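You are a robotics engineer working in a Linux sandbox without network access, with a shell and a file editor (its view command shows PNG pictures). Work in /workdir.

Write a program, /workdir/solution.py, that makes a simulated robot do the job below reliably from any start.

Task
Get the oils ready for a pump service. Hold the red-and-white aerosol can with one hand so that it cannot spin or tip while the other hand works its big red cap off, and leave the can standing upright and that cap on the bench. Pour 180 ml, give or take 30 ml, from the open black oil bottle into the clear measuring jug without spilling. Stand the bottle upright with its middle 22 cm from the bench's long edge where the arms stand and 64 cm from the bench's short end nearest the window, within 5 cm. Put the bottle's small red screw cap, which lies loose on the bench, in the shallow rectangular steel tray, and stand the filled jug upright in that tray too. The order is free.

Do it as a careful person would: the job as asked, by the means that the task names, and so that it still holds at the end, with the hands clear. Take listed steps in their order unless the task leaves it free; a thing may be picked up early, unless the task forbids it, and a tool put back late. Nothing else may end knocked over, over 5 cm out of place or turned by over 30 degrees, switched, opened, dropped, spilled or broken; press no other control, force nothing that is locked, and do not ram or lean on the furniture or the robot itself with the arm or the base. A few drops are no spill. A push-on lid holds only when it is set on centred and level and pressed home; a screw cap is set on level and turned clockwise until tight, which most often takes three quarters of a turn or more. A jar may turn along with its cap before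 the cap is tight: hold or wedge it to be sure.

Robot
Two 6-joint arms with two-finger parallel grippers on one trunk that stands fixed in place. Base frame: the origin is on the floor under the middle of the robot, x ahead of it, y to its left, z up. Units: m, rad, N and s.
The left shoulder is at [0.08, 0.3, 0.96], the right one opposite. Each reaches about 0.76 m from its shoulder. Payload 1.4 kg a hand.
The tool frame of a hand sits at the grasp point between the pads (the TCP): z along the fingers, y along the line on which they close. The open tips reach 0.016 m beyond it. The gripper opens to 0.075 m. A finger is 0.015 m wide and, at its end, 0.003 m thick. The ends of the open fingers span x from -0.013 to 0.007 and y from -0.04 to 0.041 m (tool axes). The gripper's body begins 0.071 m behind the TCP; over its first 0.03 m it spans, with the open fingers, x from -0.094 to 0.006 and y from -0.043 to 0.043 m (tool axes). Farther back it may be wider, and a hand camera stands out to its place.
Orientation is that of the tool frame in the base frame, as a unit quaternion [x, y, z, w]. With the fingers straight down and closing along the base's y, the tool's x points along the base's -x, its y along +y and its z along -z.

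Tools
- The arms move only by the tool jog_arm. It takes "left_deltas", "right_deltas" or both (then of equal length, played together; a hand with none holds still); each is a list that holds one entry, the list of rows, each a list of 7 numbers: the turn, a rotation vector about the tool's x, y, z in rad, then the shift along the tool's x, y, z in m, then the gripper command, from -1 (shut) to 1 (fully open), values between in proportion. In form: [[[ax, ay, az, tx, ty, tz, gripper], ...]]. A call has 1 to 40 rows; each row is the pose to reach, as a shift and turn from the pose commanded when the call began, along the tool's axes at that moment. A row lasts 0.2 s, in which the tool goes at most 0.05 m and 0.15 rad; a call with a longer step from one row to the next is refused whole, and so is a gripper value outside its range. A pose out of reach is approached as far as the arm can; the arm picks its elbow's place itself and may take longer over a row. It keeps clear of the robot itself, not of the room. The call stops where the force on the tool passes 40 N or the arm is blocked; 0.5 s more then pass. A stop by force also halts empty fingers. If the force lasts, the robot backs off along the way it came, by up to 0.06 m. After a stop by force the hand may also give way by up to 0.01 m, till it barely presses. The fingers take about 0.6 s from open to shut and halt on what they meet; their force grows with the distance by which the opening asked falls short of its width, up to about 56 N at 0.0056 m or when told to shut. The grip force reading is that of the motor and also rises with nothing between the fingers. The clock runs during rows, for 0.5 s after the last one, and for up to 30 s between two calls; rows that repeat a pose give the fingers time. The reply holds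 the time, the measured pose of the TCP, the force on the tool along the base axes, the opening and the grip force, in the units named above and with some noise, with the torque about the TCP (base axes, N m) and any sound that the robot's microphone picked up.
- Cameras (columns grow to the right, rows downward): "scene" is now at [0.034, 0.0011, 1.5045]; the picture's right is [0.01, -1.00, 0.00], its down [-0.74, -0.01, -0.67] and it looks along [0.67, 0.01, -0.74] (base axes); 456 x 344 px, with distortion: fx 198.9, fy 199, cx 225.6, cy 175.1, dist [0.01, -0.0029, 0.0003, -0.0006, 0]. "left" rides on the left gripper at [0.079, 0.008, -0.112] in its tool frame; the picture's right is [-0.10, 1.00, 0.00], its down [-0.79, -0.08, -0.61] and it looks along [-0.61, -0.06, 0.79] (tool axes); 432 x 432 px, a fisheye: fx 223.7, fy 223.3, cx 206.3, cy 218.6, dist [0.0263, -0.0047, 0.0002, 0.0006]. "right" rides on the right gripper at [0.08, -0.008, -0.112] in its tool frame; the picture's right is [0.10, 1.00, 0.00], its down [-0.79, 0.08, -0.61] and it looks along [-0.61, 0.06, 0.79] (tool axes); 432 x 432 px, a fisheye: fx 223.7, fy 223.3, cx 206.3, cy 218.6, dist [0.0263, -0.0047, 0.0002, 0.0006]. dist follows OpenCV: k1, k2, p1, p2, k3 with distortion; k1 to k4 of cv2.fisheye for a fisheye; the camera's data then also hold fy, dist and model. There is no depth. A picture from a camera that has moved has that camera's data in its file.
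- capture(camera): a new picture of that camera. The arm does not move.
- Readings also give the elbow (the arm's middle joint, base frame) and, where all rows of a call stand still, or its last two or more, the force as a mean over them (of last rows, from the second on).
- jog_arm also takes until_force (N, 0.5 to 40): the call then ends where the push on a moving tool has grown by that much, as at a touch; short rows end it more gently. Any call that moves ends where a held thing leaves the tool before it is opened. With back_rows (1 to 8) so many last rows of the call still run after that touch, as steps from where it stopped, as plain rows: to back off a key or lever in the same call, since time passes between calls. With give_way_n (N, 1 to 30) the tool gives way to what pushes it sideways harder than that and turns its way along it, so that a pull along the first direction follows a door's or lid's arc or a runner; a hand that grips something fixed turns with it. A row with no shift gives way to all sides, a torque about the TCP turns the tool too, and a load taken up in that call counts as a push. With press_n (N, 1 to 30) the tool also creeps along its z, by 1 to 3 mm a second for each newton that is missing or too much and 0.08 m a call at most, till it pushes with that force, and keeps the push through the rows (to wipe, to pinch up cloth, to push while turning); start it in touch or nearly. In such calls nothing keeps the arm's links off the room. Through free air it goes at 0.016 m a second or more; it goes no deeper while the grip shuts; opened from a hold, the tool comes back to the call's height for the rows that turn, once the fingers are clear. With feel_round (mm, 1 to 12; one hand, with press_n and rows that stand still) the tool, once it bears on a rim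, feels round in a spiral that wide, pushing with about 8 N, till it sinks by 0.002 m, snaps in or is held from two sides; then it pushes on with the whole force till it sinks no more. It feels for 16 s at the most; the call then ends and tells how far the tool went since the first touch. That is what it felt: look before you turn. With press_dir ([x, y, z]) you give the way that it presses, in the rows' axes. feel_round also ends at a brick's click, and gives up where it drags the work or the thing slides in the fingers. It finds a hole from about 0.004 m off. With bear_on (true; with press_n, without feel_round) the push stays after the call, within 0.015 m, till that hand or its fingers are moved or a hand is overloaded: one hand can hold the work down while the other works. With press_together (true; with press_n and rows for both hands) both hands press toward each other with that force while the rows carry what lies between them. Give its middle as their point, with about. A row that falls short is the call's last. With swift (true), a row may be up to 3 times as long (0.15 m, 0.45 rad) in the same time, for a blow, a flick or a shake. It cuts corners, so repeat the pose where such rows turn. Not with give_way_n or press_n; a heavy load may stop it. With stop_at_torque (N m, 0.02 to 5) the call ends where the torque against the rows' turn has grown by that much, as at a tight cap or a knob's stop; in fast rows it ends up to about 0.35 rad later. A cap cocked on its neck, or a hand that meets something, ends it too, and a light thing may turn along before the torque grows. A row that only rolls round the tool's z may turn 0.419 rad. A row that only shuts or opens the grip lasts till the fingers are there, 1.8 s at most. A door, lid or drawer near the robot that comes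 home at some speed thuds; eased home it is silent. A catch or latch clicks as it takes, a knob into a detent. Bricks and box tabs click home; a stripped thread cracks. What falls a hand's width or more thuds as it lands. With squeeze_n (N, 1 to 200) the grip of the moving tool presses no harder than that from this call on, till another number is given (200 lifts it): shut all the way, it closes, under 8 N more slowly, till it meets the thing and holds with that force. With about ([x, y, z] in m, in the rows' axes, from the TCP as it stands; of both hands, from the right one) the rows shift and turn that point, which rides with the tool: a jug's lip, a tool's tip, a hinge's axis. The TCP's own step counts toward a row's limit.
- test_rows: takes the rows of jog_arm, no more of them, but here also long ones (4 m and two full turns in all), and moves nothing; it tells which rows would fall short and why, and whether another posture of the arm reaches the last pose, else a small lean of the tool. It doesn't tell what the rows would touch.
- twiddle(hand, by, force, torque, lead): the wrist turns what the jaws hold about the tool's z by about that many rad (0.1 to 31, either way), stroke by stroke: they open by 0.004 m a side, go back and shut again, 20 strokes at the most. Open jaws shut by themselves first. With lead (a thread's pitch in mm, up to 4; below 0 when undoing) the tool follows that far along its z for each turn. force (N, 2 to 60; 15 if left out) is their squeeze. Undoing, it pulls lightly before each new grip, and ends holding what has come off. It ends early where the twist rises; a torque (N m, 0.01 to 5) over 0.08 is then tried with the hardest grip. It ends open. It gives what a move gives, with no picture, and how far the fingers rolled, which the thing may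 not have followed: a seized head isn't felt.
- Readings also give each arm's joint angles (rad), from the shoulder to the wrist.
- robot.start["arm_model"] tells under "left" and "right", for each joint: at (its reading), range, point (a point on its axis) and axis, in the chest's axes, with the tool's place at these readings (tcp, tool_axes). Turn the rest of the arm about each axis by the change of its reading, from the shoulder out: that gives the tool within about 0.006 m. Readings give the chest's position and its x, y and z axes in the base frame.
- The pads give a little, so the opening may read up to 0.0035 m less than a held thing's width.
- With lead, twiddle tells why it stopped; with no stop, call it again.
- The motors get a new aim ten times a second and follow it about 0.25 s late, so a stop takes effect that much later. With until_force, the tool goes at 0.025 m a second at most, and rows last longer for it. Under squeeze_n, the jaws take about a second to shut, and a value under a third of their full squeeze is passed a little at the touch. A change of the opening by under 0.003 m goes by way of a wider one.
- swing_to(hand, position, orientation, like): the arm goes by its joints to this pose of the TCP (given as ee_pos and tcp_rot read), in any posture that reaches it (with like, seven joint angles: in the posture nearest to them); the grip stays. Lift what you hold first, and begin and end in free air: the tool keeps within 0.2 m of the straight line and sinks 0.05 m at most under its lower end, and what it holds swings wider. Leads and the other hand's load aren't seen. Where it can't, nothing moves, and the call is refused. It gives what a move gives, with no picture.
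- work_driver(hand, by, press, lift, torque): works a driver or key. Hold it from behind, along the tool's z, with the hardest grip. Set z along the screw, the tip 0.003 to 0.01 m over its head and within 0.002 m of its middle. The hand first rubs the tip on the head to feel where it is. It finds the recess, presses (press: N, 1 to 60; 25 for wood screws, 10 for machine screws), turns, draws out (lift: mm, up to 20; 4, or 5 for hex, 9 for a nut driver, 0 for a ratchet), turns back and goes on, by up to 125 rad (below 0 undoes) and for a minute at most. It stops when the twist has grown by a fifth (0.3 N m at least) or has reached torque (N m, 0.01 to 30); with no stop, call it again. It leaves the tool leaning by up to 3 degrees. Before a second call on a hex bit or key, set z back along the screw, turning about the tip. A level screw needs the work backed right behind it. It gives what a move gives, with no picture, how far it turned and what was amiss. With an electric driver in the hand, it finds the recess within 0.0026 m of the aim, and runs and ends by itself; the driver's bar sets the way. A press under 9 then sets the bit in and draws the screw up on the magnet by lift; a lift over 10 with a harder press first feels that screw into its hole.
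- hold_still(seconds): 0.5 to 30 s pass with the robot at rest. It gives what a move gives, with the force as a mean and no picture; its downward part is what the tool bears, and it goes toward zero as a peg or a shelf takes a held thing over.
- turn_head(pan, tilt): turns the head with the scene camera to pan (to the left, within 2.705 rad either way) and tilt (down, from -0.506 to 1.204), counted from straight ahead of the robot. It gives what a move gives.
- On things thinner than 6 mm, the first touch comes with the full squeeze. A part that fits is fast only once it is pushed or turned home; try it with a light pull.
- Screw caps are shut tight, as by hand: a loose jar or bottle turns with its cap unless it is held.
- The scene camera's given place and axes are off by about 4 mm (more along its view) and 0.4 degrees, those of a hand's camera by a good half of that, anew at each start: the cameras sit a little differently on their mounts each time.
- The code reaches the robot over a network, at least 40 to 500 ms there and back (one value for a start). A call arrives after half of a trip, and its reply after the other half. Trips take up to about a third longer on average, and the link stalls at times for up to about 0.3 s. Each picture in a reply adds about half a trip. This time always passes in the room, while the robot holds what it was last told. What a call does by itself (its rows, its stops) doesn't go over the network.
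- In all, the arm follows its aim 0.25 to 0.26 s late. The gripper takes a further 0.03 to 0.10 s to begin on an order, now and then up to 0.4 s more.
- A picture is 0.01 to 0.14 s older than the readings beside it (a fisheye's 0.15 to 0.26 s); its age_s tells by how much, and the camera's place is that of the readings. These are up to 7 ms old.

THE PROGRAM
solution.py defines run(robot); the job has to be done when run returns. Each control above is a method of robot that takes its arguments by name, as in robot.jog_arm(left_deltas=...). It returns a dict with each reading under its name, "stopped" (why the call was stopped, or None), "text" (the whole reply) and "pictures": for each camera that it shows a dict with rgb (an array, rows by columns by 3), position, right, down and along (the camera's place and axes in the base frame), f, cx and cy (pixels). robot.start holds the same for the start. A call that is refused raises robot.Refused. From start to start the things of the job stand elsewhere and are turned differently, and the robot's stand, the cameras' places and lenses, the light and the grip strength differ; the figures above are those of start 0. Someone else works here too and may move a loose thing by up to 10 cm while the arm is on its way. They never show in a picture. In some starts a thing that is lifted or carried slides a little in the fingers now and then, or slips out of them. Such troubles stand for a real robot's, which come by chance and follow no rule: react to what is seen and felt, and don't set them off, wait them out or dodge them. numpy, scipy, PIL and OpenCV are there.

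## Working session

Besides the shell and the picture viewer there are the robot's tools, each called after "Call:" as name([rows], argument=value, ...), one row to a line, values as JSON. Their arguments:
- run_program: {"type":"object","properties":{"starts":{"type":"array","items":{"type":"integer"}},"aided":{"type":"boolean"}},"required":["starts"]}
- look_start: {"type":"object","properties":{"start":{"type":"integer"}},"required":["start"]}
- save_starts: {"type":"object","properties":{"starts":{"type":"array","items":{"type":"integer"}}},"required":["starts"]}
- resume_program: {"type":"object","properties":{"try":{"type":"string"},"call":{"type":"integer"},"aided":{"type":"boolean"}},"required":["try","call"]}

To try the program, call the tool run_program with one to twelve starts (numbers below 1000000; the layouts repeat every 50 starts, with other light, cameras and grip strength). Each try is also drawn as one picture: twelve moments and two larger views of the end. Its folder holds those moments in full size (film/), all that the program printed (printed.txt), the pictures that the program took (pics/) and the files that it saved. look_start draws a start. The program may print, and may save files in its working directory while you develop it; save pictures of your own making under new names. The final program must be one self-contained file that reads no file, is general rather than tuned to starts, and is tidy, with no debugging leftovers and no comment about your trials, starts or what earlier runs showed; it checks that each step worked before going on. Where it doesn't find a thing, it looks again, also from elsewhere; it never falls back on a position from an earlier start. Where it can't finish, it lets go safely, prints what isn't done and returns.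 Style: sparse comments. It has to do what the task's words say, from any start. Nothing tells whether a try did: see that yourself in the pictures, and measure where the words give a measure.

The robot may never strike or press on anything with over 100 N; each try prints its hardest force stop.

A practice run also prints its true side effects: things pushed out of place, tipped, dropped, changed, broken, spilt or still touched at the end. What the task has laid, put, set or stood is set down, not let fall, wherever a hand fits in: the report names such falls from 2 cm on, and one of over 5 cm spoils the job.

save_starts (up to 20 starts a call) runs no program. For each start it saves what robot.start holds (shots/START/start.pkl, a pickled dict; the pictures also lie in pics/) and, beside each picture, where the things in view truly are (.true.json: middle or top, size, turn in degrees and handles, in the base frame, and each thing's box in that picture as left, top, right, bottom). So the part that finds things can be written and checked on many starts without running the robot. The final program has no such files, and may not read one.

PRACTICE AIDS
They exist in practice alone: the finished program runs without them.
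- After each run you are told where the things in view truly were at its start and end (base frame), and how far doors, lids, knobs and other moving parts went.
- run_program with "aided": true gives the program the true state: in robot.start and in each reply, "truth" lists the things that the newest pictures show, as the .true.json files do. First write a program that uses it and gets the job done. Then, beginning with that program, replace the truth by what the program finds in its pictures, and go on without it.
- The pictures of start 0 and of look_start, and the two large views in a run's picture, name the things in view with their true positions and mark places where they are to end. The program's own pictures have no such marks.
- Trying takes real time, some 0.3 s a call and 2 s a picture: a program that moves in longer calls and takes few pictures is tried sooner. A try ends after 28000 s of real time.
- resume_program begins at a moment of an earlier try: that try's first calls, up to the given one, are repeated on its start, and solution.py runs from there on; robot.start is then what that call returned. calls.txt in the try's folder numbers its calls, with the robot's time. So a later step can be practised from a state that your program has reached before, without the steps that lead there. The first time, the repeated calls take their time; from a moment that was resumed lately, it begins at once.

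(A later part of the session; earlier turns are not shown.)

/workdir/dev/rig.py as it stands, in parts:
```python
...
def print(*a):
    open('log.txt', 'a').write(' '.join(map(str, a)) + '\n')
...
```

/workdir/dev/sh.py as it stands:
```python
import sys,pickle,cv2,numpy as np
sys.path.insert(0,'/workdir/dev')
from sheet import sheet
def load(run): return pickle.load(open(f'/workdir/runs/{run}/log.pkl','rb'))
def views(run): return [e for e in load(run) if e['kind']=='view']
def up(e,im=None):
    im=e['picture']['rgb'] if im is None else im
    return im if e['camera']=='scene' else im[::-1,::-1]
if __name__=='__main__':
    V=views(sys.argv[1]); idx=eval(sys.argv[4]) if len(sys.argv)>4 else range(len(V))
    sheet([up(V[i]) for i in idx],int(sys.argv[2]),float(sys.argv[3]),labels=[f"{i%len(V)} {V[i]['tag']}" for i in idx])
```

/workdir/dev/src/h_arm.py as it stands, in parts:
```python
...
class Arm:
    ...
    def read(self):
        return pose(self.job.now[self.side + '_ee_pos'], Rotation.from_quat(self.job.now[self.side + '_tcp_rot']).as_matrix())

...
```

```bash
cd /workdir; cat dev/src/f_see.py dev/src/g_gauge.py
```

```text
# ---------------------------------------------------------------- recognising things by their outlines

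def logs(view):
    return np.moveaxis(np.log(view.rgb + 8), -1, 0)


def redness(view):
    r, g, b = logs(view)
    return np.clip((r - g - 0.6 * np.abs(g - b) - 0.15) / 0.6, 0, 1)


def darkness(view):
    return np.clip((5.2 - np.log(view.rgb.max(-1) + 8)) / 1.3, 0, 1)


def brightness(view):
    return np.log(view.rgb.mean(-1) + 8)


def against_clutter(view, image, floor, share):
    """The fine detail of an image, and a scale that grows where there is much of it."""
    detail = image - masked_blur(image, view.free, 4)
    return detail, np.sqrt(floor ** 2 + share * blur(detail ** 2, 5))


def sheen(view):
    return np.divide(*against_clutter(view, brightness(view), 0.04, 4))


def pinkness(view):
    r, g, b = logs(view)
    return np.divide(*against_clutter(view, r - g - 0.5 * (g - b), 0.015, 2))


def greenness(view):
    """The green tint that is left once the picture's colour cast is taken out."""
    r, g, b = logs(view)
    green, terms = g - (r + b) / 2, np.stack([np.ones_like(g), r - b, (r - b) ** 2, g], -1)
    use = lit = (view.free > 0) & (g > 4) & (g < 5.4)
    for _ in range(3):
        tint = np.clip(green - terms @ np.linalg.lstsq(terms[use], green[use], rcond=None)[0], -0.06, 0.06)
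        use = lit & (np.abs(tint) < 0.03)
    return tint / against_clutter(view, blur(tint, 1), 0.01, 3)[1]


def oiliness(view):
    r, g, b = logs(view)
    amber = 0.3 * r + 0.7 * g - b
    return np.clip((amber - np.median(amber[view.free > 0]) - 0.04) / 0.25, 0, 1)


@dataclass
class Cue:
    """Short pieces of line on a thing along which a channel of the picture steps (an outline) or stands out (a stripe)."""
    channel: object
    contrast: float
    weight: float
    points: np.ndarray
    steps: np.ndarray
    breadth: np.ndarray
    faces: np.ndarray = None
    either_way: bool = False


def pieces(starts, edges, step=0.012):
    counts = np.ceil(np.linalg.norm(edges, axis=1) / step).astype(int)
    k = np.repeat(np.arange(len(edges)), counts)
    part = np.concatenate([np.arange(n) + 0.5 for n in counts])
    steps = edges[k] / counts[k, None]
    return k, starts[k] + part[:, None] * steps, steps


def outline(channel, contrast, weight, sections, breadth=1e-6, joined=()):
    """The outline of a solid made of stacked sections: its edges between a face toward the eye and one away.

    Where an end (0 the lower, -1 the upper) is joined to more of the thing, only its near side shows.
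    """
    rings = np.array([section(*s) for s in sections])
    along, up = np.roll(rings, -1, 1) - rings, np.diff(rings, axis=0)
    sides = np.cross(along[:-1] + along[1:], up + np.roll(up, -1, 1))
    sides /= np.linalg.norm(sides, axis=-1, keepdims=True)
    faces = np.concatenate([0 * sides[:1] - UP, sides, 0 * sides[:1] + UP])
    outward = (faces[:-1] + faces[1:]) / 2
    for end in joined:
        outward[end], faces[end] = faces[end], 0
    starts, edges, outward, one, other = (np.concatenate(parts).reshape(-1, 3) for parts in (
        (rings, rings[:-1]), (along, up), (outward, sides), (faces[:-1], sides), (faces[1:], np.roll(sides, 1, 1))))
    k, points, steps = pieces(starts, edges)
    return Cue(channel, contrast, weight, points, steps, breadth * outward[k], np.array([one[k], other[k]]))


def stripe(channel, contrast, weight, curves, outward=0., upward=0.):
    curves = np.asarray(curves)
    _, points, steps = pieces(curves[:, :-1].reshape(-1, 3), np.diff(curves, axis=1).reshape(-1, 3))
    return Cue(channel, contrast, weight, points, steps, outward * heading(bearing(points)) + upward * UP)


def loop(*shape):
    ring = section(*shape)
    return [np.vstack([ring, ring[:1]])]


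def round_sections(*radii_and_heights):
    return [(0, 0, r, z) for r, z in radii_and_heights]


def cap_cue(weight, foot, joined=()):
    return outline(redness, 1, weight, round_sections((0.0325, foot), (0.0325, foot + 0.042), (0.029, foot + BIG_CAP_H)), joined=joined)


def band_cue(weight):
    return outline(redness, 1, weight, round_sections((CAN_R, 0.004), (CAN_R, 0.016)), joined=(0, -1))


JUG_MARKS = stripe(pinkness, 0.8, 0.7, [(JUG_INNER + JUG_TAPER * z) * heading(np.linspace(-1.65, -1.35, 5)) + z * UP
                                        for z in (0.038, 0.068, 0.096, 0.122)], upward=0.002)
JUG_HANDLE = stripe(greenness, 0.7, 0.3, [[(0.093, 0, 0.04), (0.091, 0, 0.125)]], outward=0.004)
CUES = {
    'can': [cap_cue(0.65, BIG_CAP_FOOT, [0]), band_cue(0.35)],
    'open can': [band_cue(0.6),
                 replace(outline(brightness, 0.3, 0.4, round_sections((CAN_R, 0.02), (CAN_R, 0.128), (0.028, 0.14), (0.016, 0.149))), either_way=True)],
    'big cap': [cap_cue(1, 0)],
    'small cap': [outline(redness, 1, 1, round_sections((0.0196, 0), (0.0196, 0.0195), (0.018, 0.022)))],
    'bottle': [outline(darkness, 0.7, 1, [(0.037, 0.006, 0.019, 0), (0.0393, 0.008, 0.019, 0.006), (0.0393, 0.008, 0.019, 0.1525), (0.027, 0.005, 0.019, 0.167),
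                                          (0.0075, 0.002, 0.019, 0.186), (0, 0, 0.0165, 0.198), (0, 0, 0.0165, 0.2115)])],
    'jug': [stripe(sheen, 0.6, 0.35, loop(0, 0, 0.044, 0.003, 40), outward=0.004),
            outline(greenness, 0.7, 0.26, round_sections((0.049, 0), (0.06, JUG_H))),
            stripe(sheen, 0.5, 0.14, loop(0, 0, 0.058, JUG_H, 48)),
            stripe(brightness, 0.06, 0.15, loop(0, 0, 0.044, 0.003, 40), outward=0.004),
            outline(sheen, -0.5, 0.1, round_sections((0.045, 0.01), (0.055, 0.14)))],
    'tray': [stripe(brightness, -0.25, 0.7, loop(TRAY_X - 0.007, TRAY_Y - 0.007, 0.008, 0.011), upward=0.009),
             stripe(brightness, 0.2, 0.3, loop(TRAY_X - 0.007, TRAY_Y - 0.007, 0.008, TRAY_H))],
}


def cues_of(thing):
    if thing.oil < 0.004:
        return CUES[thing.kind]
    oil = round_sections((JUG_INNER, JUG_FLOOR), (JUG_INNER + JUG_TAPER * thing.oil, JUG_FLOOR + thing.oil))
    return [outline(oiliness, 0.6, 0.7, oil, 0.001)] + [replace(cue, weight=0.75 * cue.weight) for cue in CUES['jug'][1:3]]


YAWS = {'bottle': AZIMUTHS[:24:4], 'tray': AZIMUTHS[:24:2]}
JUG_TURNS = np.arange(96) * np.pi / 48
PITCH = {'can': 0.01, 'open can': 0.008, 'big cap': 0.01, 'small cap': 0.008, 'bottle': 0.014, 'jug': 0.004, 'tray': 0.008}


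@dataclass
class Find:
    thing: Thing
    score: float
    share: float

    @property
    def quality(self):
        return self.score / max(self.share, 0.4)


class Sight:
    """A view with the parts left out that other things may cover."""

    def __init__(self, view, covers=()):
        self.view, self.free, self.maps = view, view.without(covers), {}

    def channel(self, function, sigma):
        if (function, sigma) not in self.maps:
            image = masked_blur(function(self.view).astype(np.float32), self.free, sigma)
            self.maps[function, sigma] = np.where(self.free > 0, image, np.nan)
        return self.maps[function, sigma]

    def evidence(self, cue, frames, spread):
        """For each frame, the share of the cue that is borne out, and the share that is in view."""
        view, local = self.view, (np.linalg.inv(frames) @ self.view.T).astype(np.float32)
        eyes = local[:, :3, 3]
        chosen = np.ones((len(frames), len(cue.points)), bool)
        if cue.faces is not None:
            chosen = np.not_equal(*(eyes @ face.T > (face * cue.points).sum(1) for face in cue.faces))
        i, k = np.nonzero(chosen)
        ray = cue.points.astype(np.float32)[k] - eyes[i]
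        across = np.cross(cue.steps.astype(np.float32)[k], ray)
        size, distance = np.sqrt(dot(across, across)) + 1e-12, np.sqrt(dot(ray, ray))
        pixels = max(1., round(2 * spread * view.f[0] / np.linalg.norm(eyes, axis=1).mean()) / 2)
        lean = dot(across, cue.breadth.astype(np.float32)[k]) / size
        reach = np.abs(lean) + distance * (pixels * (1 if cue.faces is not None else 2) / view.f[0])
        across *= (np.copysign(reach, lean) / size)[:, None]
        ray, across = (np.einsum('nj,nji->ni', v, local[i, :3, :3]) for v in (ray, across))
        image = self.channel(cue.channel, 0.7 * pixels)
        inner, outer = (sample(image, view.lens(ray + sign * across)) for sign in (-1, 1))
        response = inner - outer if cue.faces is not None else sample(image, view.lens(ray)) - (inner + outer) / 2
        response = np.abs(response) if cue.either_way else response
        length, seen = size / distance ** 2, np.isfinite(response)
        total = np.bincount(i, length, len(frames)) + 1e-9
        return np.array([np.bincount(i[seen], share, len(frames)) / total for share in (length[seen] * np.tanh(response[seen] / cue.contrast), length[seen])])

    def match(self, cues, frames, spread):
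        """How well things at these frames fit the picture, and how much of them is in view."""
        parts = np.array_split(frames, 1 + len(frames) // 1500)
        return np.hstack([sum(cue.weight * self.evidence(cue, part, spread) for cue in cues) for part in parts])

    def refine(self, thing, spread=0.004, lift=0.):
        """The best fit near a thing's place. With lift, the error that the camera's place may have, it is drawn to that place."""
        cues, start = cues_of(thing), np.r_[thing.at, thing.yaw]
        pull = 0.004 / np.square(lift * np.array([1.2, 1.2, 1, 7])) if lift else np.zeros(4)

        def merit(x, sharp):
            return self.match(cues, standing(x), sharp)[0] - np.square(x - start) @ pull

        x = climb(merit, start, [spread, spread, lift, 25 * spread * (thing.kind in YAWS)], spread)
        return Find(replace(thing, at=x[:3], yaw=x[3]), *self.match(cues, standing(x[None]), 0.001)[:, 0])

    def search(self, thing, places, count=3):
        """The best fits of a thing among places on the bench, best first."""
        yaws, spread, finds = YAWS.get(thing.kind, [thing.yaw]), 0.6 * PITCH[thing.kind], []
        trials = np.c_[np.repeat(places, len(yaws), 0), np.tile(yaws, len(places))]
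        score = self.match(cues_of(thing)[:3 if thing.kind == 'jug' else 1], standing(trials), spread)[0]
        for _ in range(count):
            x = trials[score.argmax()]
            score[np.linalg.norm(trials[:, :3] - x[:3], axis=1) < 0.025] = -1
            finds.append(self.refine(replace(thing, at=x[:3], yaw=x[3]), spread))
        return sorted(finds, key=lambda find: -find.score)

    def jug_turn(self, at):
        """How well the jug's marks and handle fit each of the turns it may have."""
        frames = pose(at, turn(2, JUG_TURNS))
        marks = [self.match([JUG_MARKS], moved(frames, lift * UP), 0.002)[0] for lift in np.linspace(-0.006, 0.006, 9)]
        score = np.max(marks, 0) + self.match([JUG_HANDLE], frames, 0.002)[0]
        return score - np.median(score)


def climb(merit, start, sigma, spread):
    """Cross-entropy search, which sharpens the pictures as it closes in."""
    rng, x, scatter = np.random.default_rng(0), np.array(start, float), np.diag(np.square(sigma))
    for sharp in np.geomspace(spread, 0.0007, 8).tolist() + [0.0007] * 3:
        trials = rng.multivariate_normal(x, scatter, 100)
        best = trials[np.argsort(-merit(trials, sharp))[:12]]
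        scatter, x = 0.25 * scatter + 0.75 * (best - x).T @ (best - x) / 12, best.mean(0)
    return x


def standing(x):
    return pose(x[..., :3], turn(2, x[..., 3]))


def border(view, lines, inward):
    """How much brighter the picture is just inside each line than just outside it."""
    grey = blur(brightness(view), 0.5)
    inner, outer = (sample(grey, view.project(lines + sign * inward)) for sign in (1, -1))
    seen = view.inside(lines + inward) & view.inside(lines - inward)
    return np.array([np.median(step[ok]) if ok.sum() > 10 else 0. for step, ok in zip(inner - outer, seen)])


def first_border(places, steps, least):
    strong = np.flatnonzero(steps > least)
    if not len(strong):
        raise Trouble("the bench's edges were not found")
    weights = np.maximum(steps - 0.5 * steps[strong[0]:strong[0] + 20].max(), 0) * (np.abs(np.arange(len(steps)) - strong[0]) < 25)
    return places @ weights / weights.sum()


def bench_edge(view):
    """The x of the bench's long edge next to the robot."""
    xs = np.arange(0.6, 0.2, -0.001)
    return first_border(xs, border(view, grid(xs, np.arange(-0.6, 0.3, 0.01), [BENCH_Z]).reshape(len(xs), -1, 3), np.array([0.004, 0, 0])), 0.25)


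def bench_end(view, edge):
    """The y of the bench's short end on the right, where the window is."""
    ys = np.arange(-0.55, -1.05, -0.001)
    lines = grid(ys, edge + np.arange(0.02, 0.5, 0.01), [BENCH_Z]).reshape(len(ys), -1, 3)[..., [1, 0, 2]]
    return first_border(ys, border(view, lines, np.array([0, 0.006, 0])), 0.1)


# ---------------------------------------------------------------- the oil's level

GLARE = np.log(190)


def millilitres(depth):
    low, high = JUG_INNER, JUG_INNER + JUG_TAPER * depth
    return 1e6 * np.pi * depth * (low * low + low * high + high * high) / 3


def oil_band(view, at, most):
    """The heights of the foot and the top of the amber band on the jug's near wall, looked for up to a given depth."""
    step = 0.00025
    heights = np.arange(-0.016, most + 0.016, step)[:, None, None]
    around = heading(bearing(view.eye - at) + np.linspace(-0.75, 0.75, 41))
    wall = view.project(at + (JUG_INNER + JUG_TAPER * heights) * around + (JUG_FLOOR + heights) * UP)
    r, g, b = (sample(np.ascontiguousarray(channel), wall) for channel in logs(view))

    def rise(image):
        slope = np.gradient(cv2.GaussianBlur(image, (1, 0), 0, sigmaY=4), step, axis=0)
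        return np.sort(slope, axis=1)[:, 6:-6].mean(1)

    heights, up, down = heights.ravel(), rise(g - b + 1.5 * np.maximum(g, GLARE)), -rise(r - b + 2 * (r - g))
    foot = np.argmax(up * (np.abs(heights - 0.001) < 0.007))
    top = np.argmax(down * (heights > heights[foot] + 0.003) * (heights < heights[foot] + most))
    note('gauge', heights[foot] * 1e3, heights[top] * 1e3, up[foot], down[top])  #D
    return (heights[foot], heights[top]) if up[foot] > 25 and down[top] > 25 else None
```

```bash
cd /workdir; cat dev/src/a_geo.py dev/src/b_kin.py dev/src/c_things.py dev/src/d_plan.py; cat dev/src/z_debug.py
```

```text
"""Uncaps the aerosol can, pours 180 ml of oil, and puts the bottle, its cap and the jug in their places."""
import itertools
from collections import Counter
from dataclasses import dataclass, replace

import cv2
import numpy as np
from scipy.spatial import cKDTree
from scipy.spatial.transform import Rotation

BENCH_Z = 0.78
UP = np.array([0., 0., 1.])
SIDES = ('left', 'right')


class Trouble(Exception):
    """A step did not work and may be tried again."""


class Cramped(Trouble):
    """No way was found with the clearance asked for."""


# ---------------------------------------------------------------- geometry

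def rot(v):
    v = np.asarray(v, float)
    return Rotation.from_rotvec(v.reshape(-1, 3)).as_matrix().reshape(v.shape + (3,))


def rotvec(R):
    return Rotation.from_matrix(R.reshape(-1, 3, 3)).as_rotvec().reshape(R.shape[:-1])


def turn(axis, angle):
    return rot(np.multiply.outer(angle, np.eye(3)[axis]))


def dot(a, b):
    return np.einsum('...i,...i', a, b)


def heading(angle):
    return np.stack([np.cos(angle), np.sin(angle), np.zeros_like(angle)], -1)


def bearing(v):
    return np.arctan2(v[..., 1], v[..., 0])


def wrap(angle, period=2 * np.pi):
    return (angle + period / 2) % period - period / 2


def apart(a, b):
    return np.hypot(*(np.asarray(a)[:2] - np.asarray(b)[:2]))


def grid(*axes):
    return np.stack(np.meshgrid(*axes, indexing='ij'), -1).reshape(-1, len(axes))


def aimed(azimuth, dip, roll=0.):
    """Tool axes for fingers that point along an azimuth and dip below the horizontal."""
    return turn(2, azimuth) @ turn(1, np.pi / 2 + np.asarray(dip)) @ turn(2, roll)


def pose(p, R):
    p, R = np.asarray(p, float), np.asarray(R)
    T = np.zeros(np.broadcast_shapes(p.shape[:-1], R.shape[:-2]) + (4, 4))
    T[..., :3, :3], T[..., :3, 3], T[..., 3, 3] = R, p, 1
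    return T


def moved(T, shift):
    return pose(T[..., :3, 3] + shift, T[..., :3, :3])


def apply(T, points):
    return points @ np.swapaxes(T[..., :3, :3], -1, -2) + T[..., None, :3, 3]


def offset(a, b):
    """Shift and turn from pose a to pose b, in base axes."""
    return np.concatenate([b[..., :3, 3] - a[..., :3, 3], rotvec(b[..., :3, :3] @ np.swapaxes(a[..., :3, :3], -1, -2))], -1)


def nudged(T, d):
    return pose(T[..., :3, 3] + d[..., :3], rot(d[..., 3:]) @ T[..., :3, :3])


def line(a, b, step=0.02, swing=0.07):
    d = offset(a, b)
    n = int(max(np.linalg.norm(d[:3]) / step, np.linalg.norm(d[3:]) / swing)) + 1
    return nudged(a, np.outer(np.arange(1, n + 1) / n, d))


def lines(*poses):
    return np.concatenate([poses[0][None]] + [line(a, b) for a, b in zip(poses, poses[1:])])


# ---------------------------------------------------------------- the arms

UPPER, FORE, KINK, WRIST = 0.264, 0.2522, 0.240, 0.0736
TCP_FROM_WRIST = np.array([0.044, 0., 0.167])
BASE = {'left': np.array([0.06, 0.3, 0.96]), 'right': np.array([0.06, -0.3, 0.96])}
LOW = np.array([-2.58, -1.53, 0.245, -1.535, -1.535, -2.059])
HIGH = np.array([2.58, 2.05, 3.05, 1.535, 1.535, 2.059])
STIFFNESS = np.array([80, 80, 80, 20, 10, 10])
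OPEN = 0.075
CAMERA_ON_HAND = np.array([0.08, 0., -0.112])


def chain(side, q):
    """The joints' places and axes, and the tool's pose."""
    A = turn(2, q[..., 0])
    upper, fore, B = (A @ turn(1, a) for a in (q[..., 1], q[..., 1] + q[..., 2] - KINK, q[..., 1:4].sum(-1)))
    shoulder = BASE[side] + 0.02 * A[..., 0]
    elbow = shoulder + UPPER * upper[..., 2]
    pitch = elbow + FORE * fore[..., 2]
    wrist = pitch + WRIST * B[..., 2]
    R = B @ turn(0, q[..., 4]) @ turn(2, q[..., 5])
    places = np.stack([BASE[side] + 0 * wrist, shoulder, elbow, pitch, wrist, wrist], -2)
    axes = np.stack([A[..., 2], A[..., 1], A[..., 1], A[..., 1], B[..., 0], R[..., 2]], -2)
    return places, axes, pose(wrist + R @ TCP_FROM_WRIST, R)


def fk(side, q):
    return chain(side, np.asarray(q, float))[2]


def ik(side, T):
    """Joint angles for tool poses; out of reach, the elbow comes out beyond its range."""
    R = T[..., :3, :3]
    wrist = T[..., :3, 3] - R @ TCP_FROM_WRIST - BASE[side]
    swing = bearing(wrist)
    M = turn(2, -swing) @ R
    yaw = -np.arcsin(np.clip(M[..., 1, 2], -1, 1))
    pitch = wrap(np.arctan2(M[..., 0, 2], M[..., 2, 2]) - 2) + 2
    N = turn(0, -yaw) @ turn(1, -pitch) @ M
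    r = np.hypot(wrist[..., 0], wrist[..., 1]) - 0.02 - WRIST * np.sin(pitch)
    h = wrist[..., 2] - WRIST * np.cos(pitch)
    c = np.clip((r * r + h * h - UPPER ** 2 - FORE ** 2) / (2 * UPPER * FORE), -1, 1)
    bend = np.arccos(c)
    shoulder = np.arctan2(r, h) - np.arctan2(FORE * np.sin(bend), UPPER + FORE * c)
    return np.stack([swing, shoulder, bend + KINK, pitch - shoulder - bend - KINK, yaw, bearing(N[..., 0])], -1)


def slack(q):
    """How far the nearest joint is from the end of its useful range."""
    return np.minimum(q - LOW - [0, 0, 0.33, 0, 0, 0], HIGH - q).min(-1)


def sag(side, q, point):
    """How far the joints yield to each newton that hangs at a point."""
    places, axes, _ = chain(side, q)
    return -np.cross(axes, point[..., None, :] - places)[..., 2] / STIFFNESS


def finger(width, sign):
    rows = ((0.014, -0.008, 0.003), (0., -0.019, 0.007), (-0.02, -0.037, 0.012), (-0.04, -0.055, 0.018), (-0.055, -0.093, 0.024), (-0.071, -0.094, 0.024))
    return np.array([(x, sign * (width / 2 + y), z) for z, top, thick in rows
                     for x in np.linspace(0.007, top, 2 + int(-top / 0.022)) for y in (0, thick)])


def palm(width):
    half = max(0.043, width / 2 + 0.024)
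    return grid(np.linspace(-0.094, 0.008, 5), np.linspace(-half, half, 5), [-0.071, -0.105])


def hand_balls(width):
    """Spheres (x, y, z, radius) in the tool frame that outline a hand and its camera."""
    points = np.vstack([finger(width, 1), finger(width, -1), palm(width)])
    balls = [(-0.044, 0, -0.13, 0.031), (-0.044, 0, -0.17, 0.033), (0.08, 0, -0.123, 0.021), (0.035, 0, -0.125, 0.02), (0, 0, -0.125, 0.02)]
    return np.vstack([np.c_[points, np.zeros(len(points))], balls])


def arm_balls(side, q, hand):
    """Centres and radii of spheres that outline the arm, with the given ones on its tool."""
    places, axes, T = chain(side, q)
    shoulder, elbow, pitch, wrist = (places[..., i, :] for i in (1, 2, 3, 4))
    knee = pitch - 0.245 * (turn(2, q[..., 0]) @ turn(1, q[..., 1] + q[..., 2]))[..., 2]
    back = -axes[..., 4, :]
    links = [shoulder + (elbow - shoulder) * t for t in (0.4, 0.7, 1)] + [knee + (pitch - knee) * t for t in (0.05, 0.3, 0.5, 0.68, 0.85, 1)]
    links += [wrist + 0.06 * back, pitch + 0.045 * back]
    return np.concatenate([np.stack(links, -2), apply(T, hand[:, :3])], -2), np.r_[[0.055] * 5, [0.042] * 6, hand[:, 3]]


def hand_solids(width):
    """Convex parts of a hand, in the tool frame, as its own camera sees them."""
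    body = grid([-0.15, -0.01], [-0.035, 0.035], [-0.1, -0.2])
    return [finger(width, 1), finger(width, -1), palm(width), body]


def arm_solids(side, q, width):
    centres, radii = arm_balls(side, q, hand_balls(width)[-5:])
    corners = grid(*[[-1, 0, 1]] * 3)[np.arange(27) != 13]
    corners = 1.15 * corners / np.linalg.norm(corners, axis=1, keepdims=True)
    return list(centres[:, None] + radii[:, None, None] * corners) + [apply(fk(side, q), part) for part in hand_solids(width)[:3]]


# ---------------------------------------------------------------- the things

CAN_R, CAN_TOP, BIG_CAP_FOOT, BIG_CAP_H = 0.033, 0.161, 0.130, 0.046
JUG_H, JUG_FLOOR, JUG_INNER, JUG_WALL, JUG_TAPER = 0.145, 0.0025, 0.0475, 0.002, 0.075
TRAY_X, TRAY_Y, TRAY_H, TRAY_FLOOR = 0.092, 0.065, 0.022, 0.002
MOUTH = 0.218

# Upright blocks with rounded corners: x, y, half length, half width, corner radius, bottom, top.
BLOCKS = {kind: np.array(blocks, float) for kind, blocks in {
    'can': [(0, 0, 0, 0, CAN_R, 0, BIG_CAP_FOOT + BIG_CAP_H)],
    'open can': [(0, 0, 0, 0, CAN_R, 0, CAN_TOP)],
    'big cap': [(0, 0, 0, 0, CAN_R, 0, BIG_CAP_H)],
    'small cap': [(0, 0, 0, 0, 0.02, 0, 0.022)],
    'bottle': [(0, 0, 0.0415, 0.012, 0.017, 0, 0.166), (0, 0, 0.027, 0.006, 0.019, 0.166, 0.19), (0, 0, 0, 0, 0.018, 0.19, 0.223)],
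    'jug': [(0, 0, 0, 0, 0.052, 0, 0.035), (0, 0, 0, 0, 0.061, 0.035, JUG_H), (0.08, 0, 0.021, 0.01, 0, 0.03, 0.14), (-0.058, 0, 0, 0, 0.014, 0.125, JUG_H)],
    'tray': [(x, 0, 0, TRAY_Y, 0.003, 0, TRAY_H) for x in (-TRAY_X, TRAY_X)] + [(0, y, TRAY_X, 0, 0.003, 0, TRAY_H) for y in (-TRAY_Y, TRAY_Y)],
    'clutter': [(1, 0, 1, 2, 0, 0, 0.14)],
}.items()}


def section(half_x, half_y, radius, z, n=24):
    u = heading((np.arange(n) + 0.5) * 2 * np.pi / n)
    return np.sign(u) * [half_x, half_y, 0] + radius * u + z * UP


def skin(kind):
    """Points on the surface of a thing, in its own frame."""
    rings = [section(hx, hy, r, z, 12) + [x, y, 0] for x, y, hx, hy, r, z0, z1 in BLOCKS[kind]
             for z in np.linspace(z0, z1, 2 + int((z1 - z0) / 0.045))]
    sides = [(ring + np.roll(ring, 1, 0))[::3] / 2 for ring in rings]
    return np.vstack(rings + sides + [rings[0] / 2])


@dataclass(eq=False)
class Thing:
    """at is the middle of its foot, oil the depth in it, and sure whether a hand camera has last seen it there."""
    kind: str
    at: np.ndarray
    yaw: float = 0.
    oil: float = 0.
    sure: bool = False

    @property
    def frame(self):
        return pose(self.at, turn(2, self.yaw))

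    @property
    def middle(self):
        return self.at + 0.5 * BLOCKS[self.kind][:, 6].max() * UP

    def gap(self, points):
        local, blocks = (points - self.at) @ turn(2, self.yaw), BLOCKS[self.kind]
        dx, dy = (np.abs(local[..., i, None] - blocks[:, i]) - blocks[:, i + 2] for i in (0, 1))
        flat = np.hypot(np.maximum(dx, 0), np.maximum(dy, 0)) + np.minimum(np.maximum(dx, dy), 0) - blocks[:, 4]
        high = local[..., 2, None] - blocks[:, 6]
        return (np.hypot(np.maximum(flat, 0), np.maximum(high, 0)) + np.minimum(np.maximum(flat, high), 0)).min(-1)


@dataclass
class Grips:
    """Ways to take one kind of thing: tool poses in its frame, and the level or downward ways in to them."""
    poses: np.ndarray
    ways: np.ndarray
    merit: np.ndarray
    opening: float
    width: float
    tolerance: float = 0.005


AZIMUTHS = np.arange(48) * np.pi / 24


def camera_drop(dip):
    return 0.098 * np.cos(dip) - 0.11 * np.sin(dip)


def can_grips():
    azimuth, dip = grid(AZIMUTHS, [0.14, 0.22, 0.3]).T
    p = np.outer(np.maximum(camera_drop(dip) + 0.021, 0.085), UP) - 0.003 * heading(azimuth)
    return Grips(pose(p, aimed(azimuth, dip)), 0.1 * heading(azimuth), -0.04 * dip, OPEN, 0.065)


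def bottle_grips():
    azimuth, dip = grid([0, np.pi], [0.15, 0.25, 0.35, 0.45]).T
    p = np.outer(np.maximum(camera_drop(dip) + 0.032, 0.09), UP) - (0.003 + 0.045 * dip[:, None]) * heading(azimuth)
    return Grips(pose(p, aimed(azimuth, dip)), 0.1 * heading(azimuth), -0.02 * dip, OPEN, 0.057)


def neck_grips():
    azimuth, dip = grid(AZIMUTHS, [0.35, 0.55, 0.75]).T
    return Grips(pose(0.215 * UP - 0.003 * heading(azimuth), aimed(azimuth, dip)), 0.06 * heading(azimuth) - 0.04 * UP, 0 * dip, 0.065, 0.032)


def small_cap_grips():
    azimuth, dip = grid(AZIMUTHS, [0.73, 0.88, 1.05, 1.25]).T
    return Grips(pose(0.02 * UP - 0.005 * heading(azimuth), aimed(azimuth, dip)), 0.015 * heading(azimuth) - 0.07 * UP, 0 * dip, 0.065, 0.0385, 0.0025)


def jug_grips():
    """Pinches on the wall, away from the handle and the spout."""
    azimuth, dip, side = grid(AZIMUTHS[np.abs(np.cos(AZIMUTHS)) > 0.7], [0.5, 0.62, 0.75, 0.95], [-1, 1]).T
    depth = np.minimum(0.006 + 0.016 * dip, 0.018)
    p = (JUG_INNER + JUG_TAPER * (JUG_H - 0.018)) * heading(azimuth + side * np.pi / 2) + np.outer(JUG_H - depth, UP)
    p += (0.5 * (depth + 0.007 / np.cos(dip)) / np.tan(dip) - 0.007)[:, None] * heading(azimuth)
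    R = turn(2, azimuth) @ turn(0, -side * JUG_TAPER) @ aimed(0., dip)
    merit = -0.02 * np.sin(azimuth) ** 2 - 0.05 * np.maximum(0.75 - dip, 0)
    return Grips(pose(p, R), np.outer(np.ones_like(dip), -0.065 * UP), merit, 0.04, 0.0055, 0.0045)


# ---------------------------------------------------------------- planning

class Space:
    """What an arm has to keep clear of."""

    def __init__(self, things, other_arm=None):
        self.things, self.other_arm = things, other_arm

    def gap(self, centres, radii):
        gaps = [(thing.gap(centres) - radii).min(-1) for thing in self.things] + [np.ones(centres.shape[:-2])]
        if self.other_arm is not None:
            points, sizes = self.other_arm
            for group in (sizes == 0, sizes > 0):
                distance, nearest = cKDTree(points[group]).query(centres, distance_upper_bound=0.15)
                gaps.append((distance - np.r_[sizes[group], 0][nearest] - radii).min(-1) - 0.008)
        return np.min(gaps, 0)

    def rate(self, side, paths, hand, enough=0.04):
        """For each path of tool poses: its clearance, with a little added for joints far from their ends."""
        q = ik(side, paths)
        free = slack(q).min(-1)
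        score = np.full(len(paths), -1.)
        for part in np.array_split(np.flatnonzero(free > 0.04), 1 + q.size // 3000):
            if len(part):
                gap = self.gap(*arm_balls(side, q[part], hand)).min(-1)
                score[part] = np.minimum(gap, enough) + 0.04 * (np.minimum(free[part], 0.3) - 0.3)
        return score

    def route(self, side, start, goal, hand, level, margin=0.035):
        """Tool poses from start to goal, straight if level is set, else by the joints."""
        def leg(a, b):
            if level:
                return line(a, b)
            qa, qb = ik(side, a), ik(side, b)
            n = int(max(np.abs(qb - qa).sum() / 0.13, np.abs(qb - qa)[:3].max() / 0.06)) + 1
            return fk(side, qa + np.outer(np.arange(1, n + 1) / n, qb - qa))

        def room(poses):
            q = ik(side, poses)
            centres, radii = arm_balls(side, q, hand)
            gap = np.minimum(self.gap(centres, radii), (centres[..., 2] - radii).min(-1) - BENCH_Z)
            return np.where(slack(q) > -0.03, gap, -1)

        def detours():
            yield []
            for z in np.arange(0.84, 1.26, 0.04):
                yield [moved(T, (z - T[2, 3]) * UP) for T in (start, goal) if T[2, 3] < z - 0.01]
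            rng, whole = np.random.default_rng(0), offset(start, goal)
            for spread in np.linspace(0.3, 1.3, 150):
                yield [moved(nudged(start, whole * (t + spread * rng.uniform(-0.3, 0.3))), spread * rng.uniform([-0.15, -0.15, 0], [0.12, 0.15, 0.3])) for t in (0, 1)]

        ends = np.array([start, goal])
        at_ends, best = room(ends), (-1, None)
        for vias in detours():
            if vias and (room(np.array(vias)) < 0).any():
                continue
            stops = [start, *vias, goal]
            legs = [leg(a, b) for a, b in zip(stops, stops[1:])]
            path = np.concatenate(legs)
            away = np.linalg.norm(path[:, None, :3, 3] - ends[:, :3, 3], axis=-1)
            short = (room(path) - np.minimum((at_ends - 0.003 + 0.2 * away).min(-1), margin)).min()
            if short > best[0]:
                best = short, legs
            if short >= 0:
                break
        if best[0] < -0.4 * margin:
            raise Cramped('no free way for the arm')
        return best[1]



import pickle, traceback, time
LOG, TRUTH, JOB = [], {}, []
HALF = {'can': .081, 'open can': .081, 'big cap': .023, 'small cap': .011, 'bottle': .1115, 'jug': .0725, 'tray': .011}


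def show(a):
    if isinstance(a, (tuple, list)): return '(' + ' '.join(map(show, a)) + ')'
    if isinstance(a, np.ndarray): return '[' + ' '.join('%.1f' % (1000 * v) for v in a.ravel()) + ']'
    return '%.4g' % a if isinstance(a, float) else str(a)


def note(*a):
    open('log.txt', 'a').write(' '.join(map(show, a)) + '\n')


def told(find):
    kind = find.thing.kind; t = TRUTH.get(kind.replace('open ', '')); s = '%.2f/%.2f' % (find.quality, find.share)
    if t is None: return s + show(find.thing.at)
    per = {'jug': 2 * np.pi, 'bottle': np.pi, 'tray': np.pi}.get(kind)
    return s + '<%.0f %.0f %.0f%s>' % (*(1e3 * (find.thing.at + HALF[kind] * UP - t[:3])), ' %.0fd' % np.degrees(wrap(find.thing.yaw - t[3], per)) if per else '')


def told2(sight, cues, frames):
    return '%.2f/%.2f' % tuple(sight.match(cues, frames, 0.001)[:, 0])


def note_move(arm, part):
    now, s = arm.job.now, arm.side
    e = offset(arm.pose, arm.aim) * [1, 1, 1, .0573, .0573, .0573]
    who = [f.name for f in traceback.extract_stack()[-6:-2]]
    LOG.append(dict(kind='move', side=s, commands=ik(s, part), q=ik(s, arm.read), load=arm.load, held=arm.held and arm.held.kind, hold=arm.hold, clock=now['clock'], who=who, opening=arm.opening, force=now[s + '_force'], torque=now[s + '_wrist_torque']))
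    note('   ~', s[0], who[-2] + '.' + who[-1], now['clock'], arm.pose[:3, 3], 'e', e, 'F', now[s + '_force'], 'w', arm.width, now['stopped'] or '', now.get('heard') or '')
    if now['stopped']: note('STOP', now['stopped'], now['text'][:300])
    if now.get('heard'): note('HEARD', now['heard'])


def note_view(job, camera, reply, view):
    seen = {}; tag = '.'.join(f.name for f in traceback.extract_stack()[-4:-2])
    for t in reply.get('truth', []):
        if t['name'].startswith('front'): TRUTH['edge'], TRUTH['end'] = t['top'][0] - .125, t['top'][1] - .73
        if 'centre' not in t or 'size' not in t: continue
        k = {'motor oil bottle': 'bottle', 'measuring jug': 'jug', 'penetrating oil can': 'can', 'steel parts tray': 'tray'}.get(t['name'])
        if t['name'] == 'lid': k = 'big cap' if t['size'][0] > .05 else 'small cap'
        if k is None: continue
        yaw = np.radians(t['yaw'])
        seen[k] = TRUTH[k] = np.r_[np.array(t['centre']) - (k == 'jug') * .012 * heading(yaw), yaw, t.get('tilt', 0)]
    LOG.append(dict(kind='view', camera=camera, tag=tag, picture=reply['pictures'][camera], T=view.T, truth=dict(TRUTH), seen=seen, clock=job.now['clock'], now={k: v for k, v in job.now.items() if k not in ('pictures', 'text', 'truth')},
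                    x=job.calibration.x.copy(), things={k: (t.kind, t.at.copy(), t.yaw, t.oil) for k, t in job.things.items()},
                    arms={s: dict(q=ik(s, a.pose), held=a.held and a.held.kind, hold=a.hold, width=a.width) for s, a in job.arms.items()}))
    held = [(a.held.kind, seen[k][:3] - apply(a.pose @ a.hold, HALF[k] * UP[None])[0], 'tilt', seen[k][4]) for a in job.arms.values() for k in seen if a.held is not None and a.held is job.things.get(k)]
    note('view', sum(e['kind'] == 'view' for e in LOG) - 1, camera, tag, *held)


plain_run = run


def run(robot):
    try:
        plain_run(robot)
    except Exception:
        note('CRASH', traceback.format_exc()); print('CRASH')
    note('cpu', time.process_time())
    pickle.dump(LOG, open('log.pkl', 'wb'))
```

```bash
cd /workdir; cat dev/lib.py; cat dev/lg.sh; ls runs; ls runs/017_start21; grep -n -i -B6 -A6 'blocked' runs/017_start21/log.txt | cut -c1-220 | head -70
```

```text
import sys,glob,time; sys.path.insert(0,'/workdir/dev')
from sh import *
for f in sorted(glob.glob('/workdir/dev/src/[a-i]_*.py')): exec(compile(open(f).read(),f,'exec'))
np.set_printoptions(precision=1,suppress=True,linewidth=200)
def note(*a): pass
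def mk(e,T=None):
    v=View(e['picture']); v.T=e['T'] if T is None else T; solids=[]; v.covers=[]
    for s,a in e['arms'].items():
        if s==e['camera']:
            tool=pose(e['now'][s+'_ee_pos'],Rotation.from_quat(e['now'][s+'_tcp_rot']).as_matrix())
            solids+=[apply(v.T@np.linalg.inv(v.read)@tool,part) for part in hand_solids(a['width'])]
        else: v.covers+=arm_solids(s,a['q'],a['width'])
    v.free=v.without(solids)
    return v
def rq(now,side):
    raw,m=now[side+'_joint angles'],-1 if side=='left' else 1
    return np.array([m*raw[0],raw[1],raw[3],raw[4],m*(raw[5]-np.pi/2),m*raw[6]])

def sight(v,at,others=()):
    d=np.linalg.norm(at+.05*UP-v.eye)
    return Sight(v,[c for c in v.covers+[apply(t.frame,skin(t.kind)) for t in others] if np.linalg.norm(c.mean(0)-v.eye)<d])
def survey(V):
    v=mk(V[3]); v.rgb=np.mean([V[i]['picture']['rgb'] for i in (1,2,3)],0).astype('f4'); return v
RUNS=sorted(p.split('/')[-1] for p in glob.glob('/workdir/runs/01[02]_*'))
def err(f,t):
    per={'jug':2*np.pi,'bottle':np.pi,'tray':np.pi}.get(f.thing.kind)
    return '%.2f/%.2f [%4.0f%4.0f%s]'%(f.quality,f.share,*(1e3*(f.thing.at[:2]-t[:2])),'%4.0f°'%np.degrees(wrap(f.thing.yaw-t[3],per)) if per else '')
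def crop(v,p,half,size=400,marks=(),gain=1):
    z=(p-v.eye)/np.linalg.norm(p-v.eye); x=np.cross(z,UP); x/=np.linalg.norm(x); y=np.cross(z,x)
    g=np.linspace(-half,half,size); im=np.clip(gain*sample(v.rgb,v.project(p+g[None,:,None]*x+g[:,None,None]*y),cv2.INTER_CUBIC),0,255).astype('u1')
    for cues,T,col in marks:
        e=np.linalg.inv(T)@np.r_[v.eye,1]
        for c in cues:
            k=np.ones(len(c.points),bool) if c.faces is None else np.not_equal(*((f*(e[:3]-c.points)).sum(1)>0 for f in c.faces))
            r=apply(T,c.points[k])-v.eye; r=r/(r@z)[:,None]*np.linalg.norm(p-v.eye)
            for a,b in zip(r@x,r@y): cv2.circle(im,(int(round((a+half)/2/half*(size-1))),int(round((b+half)/2/half*(size-1)))),1,col,-1)
    return im
#!/bin/bash
# key lines of a run's log
grep -v '   ~' /workdir/runs/$1/log.txt | grep -E "${2:-^==|TROUBLE|STOP|HEARD|CRASH|NOT FOUND|^closed|^place|^review .|^spot|^meet|register failed|^cpu|^edges|Error}" | cut -c1-${3:-170}
003_start31
004_start0
005_start0
005_start19
005_start2
005_start33
006_start0
007_start0
008_start0
009_start0
010_start0
010_start1
012_start52
012_start53
012_start54
012_start55
012_start56
012_start57
012_start58
012_start59
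012_start60
012_start61
012_start62
012_start63
013_start0
013_start2
014_start0
014_start1
015_start1
015_start36
015_start52
016_start36
016_start55
017_start21
017_start36
017_start4
calls.txt
film
film.png
log.pkl
log.txt
pics
printed.txt
solution.py
527-gauge 2.25 13 3.47 8.531866
528-pour 544.2 89 0
529-   ~ r fill.tip 545.9 [616.9 32.2 1003.3] e [-0.2 2.4 2.2 0.2 0.7 0.1] F (-5.1 -2.6 -1.1) w 0.0575  
530-view 86 left fill.gauge (bottle [3.5 0.1 1.2] tilt 90)
531-gauge 7.25 15.25 3.554 16.19698
532-pour 545.9 90 0
533:   ~ r fill.tip 547.8 [614.6 32.4 975.9] e [2.1 2.2 31.4 2.0 -5.3 0.0] F (0.9 0.5 -0.2) w 0.0575 stopped in row 1 (right hand): the arm was blocked; the commanded pose is now the measured one 
534:STOP stopped in row 1 (right hand): the arm was blocked; the commanded pose is now the measured one clock: 547.8
535-left_ee_pos: [0.3403, 0.0905, 0.9067]
536-left_tcp_rot: [0.037, 0.902, -0.048, 0.428]
537-left_force: [-1.4, -0.1, 0.7]
538-left_wrist_torque: [-0.02, 0.01, 0.02]
539-left_grip_width: 0.0751
540-left_grasp_force: 0.1
541-left_joint angles: [0.815, -0.108, 0.0, 2.433, 0.045, 2.07, 0.527]
542-left_elbow: [0.0539, 0.
543-   ~ r pour.tip 549.7 [610.3 36.3 1017.3] e [2.3 -0.7 -27.9 -1.3 5.9 -0.3] F (2.1 -1.2 -7.8) w 0.0575  
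544-   ~ r pour.tip 554.1 [604.8 29.9 1097.3] e [14.8 3.9 -34.8 -2.0 5.5 -0.3] F (-7.6 -1.9 -4.6) w 0.0575  
545:TROUBLE the right arm was stopped: stopped in row 1 (right hand): the arm was blocked; the commanded pose is now the measured one (attempt fill_jug pour fill tip play)
546-   ~ l travel.follow 559.1 [405.4 344.0 1029.7] e [-198.8 244.2 90.2 0.5 -0.3 39.8] F (1 -1.7 -1.9) w 0.0751  
547-   ~ l travel.follow 563.9 [209.1 587.7 1122.6] e [-2.4 0.5 -2.8 0.1 0.1 0.4] F (2 0.7 -1.5) w 0.0751  
548-== fill_jug
549-pour plan 0.08444 (1.309 1) [336.4 98.2 903.1] -0.1309
550-   ~ r travel.follow 565.1 [605.3 29.6 1097.6] e [14.4 4.2 -35.1 -2.0 5.5 -0.3] F (-5.2 -2.2 -5.6) w 0.0575  
551-   ~ r travel.follow 566.1 [605.6 29.6 1097.7] e [14.0 4.2 -35.3 -2.0 5.5 -0.3] F (-6.2 -1.8 -4.3) w 0.0575  
--
625-gauge 1.5 12.25 3.346 8.334756
626-pour 618.6 91 0
627-   ~ r fill.tip 620 [620.6 34.2 1014.4] e [-3.7 0.5 -4.6 -0.1 1.6 0.1] F (-0.6 0.9 -4.1) w 0.0575  
628-view 107 left fill.gauge (bottle [3.7 0.1 1.5] tilt 93)
629-gauge 6 15 35.49 5.4757223
630-pour 620 92 0
631:   ~ r fill.tip 622 [619.6 34.0 991.3] e [-2.9 0.7 20.3 1.5 -3.4 0.0] F (0.3 0.1 -0.9) w 0.0575 stopped in row 1 (right hand): the arm was blocked; the commanded pose is now the measured one 
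632:STOP stopped in row 1 (right hand): the arm was blocked; the commanded pose is now the measured one clock: 622.0
633-left_ee_pos: [0.3365, 0.0893, 0.909]
634-left_tcp_rot: [0.039, 0.901, -0.048, 0.429]
635-left_force: [0.0, 0.4, 0.7]
636-left_wrist_torque: [-0.02, -0.01, -0.03]
637-left_grip_width: 0.0751
638-left_grasp_force: 0.1
639-left_joint angles: [0.827, -0.122, 0.0, 2.436, 0.056, 2.075, 0.531]
640-left_elbow: [0.0537, 0.
641-   ~ r pour.tip 623.8 [612.6 36.9 1022.8] e [0.6 -1.2 -32.7 -1.3 6.2 -0.2] F (3.9 0.8 -5.8) w 0.0575  
642-   ~ r pour.tip 628.3 [608.7 31.0 1098.1] e [11.9 2.6 -35.7 -2.0 5.1 -0.4] F (1.8 1.9 -1.5) w 0.0575  
643:TROUBLE the right arm was stopped: stopped in row 1 (right hand): the arm was blocked; the commanded pose is now the measured one (attempt fill_jug pour fill tip play)
644-   ~ l travel.follow 633.4 [403.8 340.7 1032.2] e [-197.2 247.4 87.6 0.3 -0.3 39.9] F (0.2 -1.6 -3.3) w 0.0751  
645-   ~ l travel.follow 638.1 [210.7 585.7 1125.8] e [-4.0 2.5 -6.0 -0.1 0.2 0.8] F (1.3 -0.5 -1.9) w 0.0751  
646-== fill_jug
647-pour plan 0.08449 (1.309 1) [336.7 98.3 903.1] -0.1309
648-   ~ r travel.follow 639.3 [609.5 30.6 1097.7] e [11.2 3.0 -35.3 -2.0 5.1 -0.3] F (-3.5 -1.5 -3.1) w 0.0575  
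649-   ~ r travel.follow 640.3 [609.5 30.6 1097.7] e [11.2 3.0 -35.3 -2.0 5.2 -0.3] F (-3.9 -0.9 -3.5) w 0.0575  
```

```bash
cd /workdir; cat > dev/t55.py <<'E'
exec(open('/workdir/dev/lib.py').read())
import pickle
L=pickle.load(open('/workdir/runs/017_start21/log.pkl','rb'))
np.set_printoptions(precision=3,suppress=True,linewidth=200)
for e in L:
    if e['kind']=='move' and e['side']=='right' and (530<e['clock']<556 or 610<e['clock']<624):
        print(e['clock'],len(e['commands']),'cmd',e['commands'][-1],'q',e['q'],'F',e['force'],e['torque'])
E
export OMP_NUM_THREADS=1; python dev/t55.py; grep -n -E '^ *[0-9]+.*54[4-9]\.' runs/017_start21/calls.txt | cut -c1-300
```

```text
531.4 3 cmd [ 0.426  0.75   1.601 -0.93  -0.733 -1.397] q [ 0.43   0.761  1.63  -0.835 -0.729 -1.357] F [-3.3, -1.3, -0.9] [0.04, 0.29, -0.01]
533.6 2 cmd [ 0.426  0.754  1.604 -0.943 -0.731 -1.427] q [ 0.428  0.763  1.63  -0.839 -0.728 -1.393] F [-3.1, -1.1, -0.5] [0.01, 0.29, 0.01]
535.2 2 cmd [ 0.426  0.757  1.606 -0.954 -0.729 -1.457] q [ 0.428  0.77   1.631 -0.861 -0.727 -1.427] F [-1.5, -1.3, -1.5] [0.01, 0.27, 0.01]
536.8 2 cmd [ 0.426  0.759  1.608 -0.964 -0.728 -1.487] q [ 0.428  0.771  1.63  -0.867 -0.727 -1.452] F [-1.9, -0.5, -0.6] [0.01, 0.24, 0.02]
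538.4 2 cmd [ 0.426  0.761  1.609 -0.974 -0.726 -1.517] q [ 0.428  0.775  1.631 -0.879 -0.725 -1.488] F [3.9, 2.6, -4.0] [-0.03, 0.32, 0.03]
540.0 2 cmd [ 0.426  0.761  1.611 -0.982 -0.725 -1.547] q [ 0.428  0.774  1.632 -0.881 -0.725 -1.52 ] F [-0.9, 0.6, -2.3] [-0.04, 0.21, 0.03]
541.4 1 cmd [ 0.426  0.761  1.611 -0.986 -0.725 -1.562] q [ 0.428  0.774  1.632 -0.888 -0.723 -1.539] F [-0.7, -0.7, -1.4] [0.0, 0.19, -0.02]
542.8 1 cmd [ 0.426  0.76   1.612 -0.989 -0.724 -1.577] q [ 0.429  0.776  1.631 -0.905 -0.72  -1.542] F [-1.3, -0.5, -2.0] [0.0, 0.15, -0.02]
544.2 1 cmd [ 0.427  0.759  1.612 -0.992 -0.724 -1.592] q [ 0.427  0.777  1.632 -0.905 -0.724 -1.566] F [-6.6, -2.6, -0.6] [0.11, 0.09, -0.07]
545.9 1 cmd [ 0.427  0.757  1.613 -0.995 -0.723 -1.607] q [ 0.427  0.778  1.631 -0.908 -0.722 -1.582] F [-5.1, -2.6, -1.1] [-0.1, 0.2, -0.06]
547.8 1 cmd [ 0.427  0.755  1.613 -0.998 -0.723 -1.622] q [ 0.429  0.788  1.641 -0.835 -0.722 -1.58 ] F [0.9, 0.5, -0.2] [0.03, -0.03, 0.01]
549.7 5 cmd [ 0.433  0.699  1.579 -0.84  -0.735 -1.307] q [ 0.433  0.721  1.625 -0.856 -0.73  -1.303] F [2.1, -1.2, -7.8] [0.06, -0.07, 0.03]
554.1 18 cmd [ 0.346  0.857  0.791  0.032 -0.957 -0.211] q [ 0.351  0.75   0.985 -0.071 -0.939 -0.216] F [-7.6, -1.9, -4.6] [-0.02, -0.09, -0.06]
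611.5 2 cmd [ 0.426  0.785  1.581 -0.894 -0.724 -1.527] q [ 0.427  0.782  1.601 -0.881 -0.722 -1.516] F [-5.8, -2.4, 0.8] [0.01, 0.24, -0.08]
612.9 1 cmd [ 0.426  0.785  1.582 -0.897 -0.723 -1.542] q [ 0.427  0.78   1.602 -0.88  -0.724 -1.529] F [-1.1, -0.4, -2.2] [0.01, 0.24, -0.03]
614.4 1 cmd [ 0.426  0.784  1.583 -0.901 -0.723 -1.557] q [ 0.428  0.781  1.603 -0.883 -0.72  -1.542] F [-0.1, 0.0, -2.1] [0.03, 0.18, -0.02]
615.8 1 cmd [ 0.427  0.783  1.583 -0.904 -0.723 -1.572] q [ 0.426  0.781  1.602 -0.889 -0.727 -1.564] F [-0.6, -0.7, -2.2] [-0.02, 0.21, -0.02]
617.2 1 cmd [ 0.427  0.781  1.583 -0.907 -0.722 -1.586] q [ 0.428  0.78   1.603 -0.895 -0.721 -1.578] F [0.2, 0.4, -2.9] [0.03, 0.12, -0.01]
618.6 1 cmd [ 0.427  0.779  1.584 -0.91  -0.722 -1.601] q [ 0.429  0.782  1.601 -0.897 -0.719 -1.598] F [2.1, 0.9, -2.3] [-0.02, 0.23, -0.02]
620.0 1 cmd [ 0.428  0.777  1.584 -0.913 -0.722 -1.616] q [ 0.427  0.781  1.6   -0.902 -0.722 -1.614] F [-0.6, 0.9, -4.1] [0.09, 0.05, -0.07]
622.0 1 cmd [ 0.428  0.775  1.584 -0.916 -0.722 -1.631] q [ 0.428  0.79   1.609 -0.842 -0.723 -1.616] F [0.3, 0.1, -0.9] [0.0, -0.02, -0.03]
623.8 5 cmd [ 0.433  0.7    1.576 -0.836 -0.735 -1.307] q [ 0.433  0.718  1.607 -0.838 -0.728 -1.305] F [3.9, 0.8, -5.8] [0.08, -0.05, -0.04]
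272:272 544.2 s jog_arm
273:273 544.5 s capture
274:274 545.9 s jog_arm
275:275 546.1 s capture
276:276 547.8 s jog_arm
277:277 549.7 s jog_arm
```

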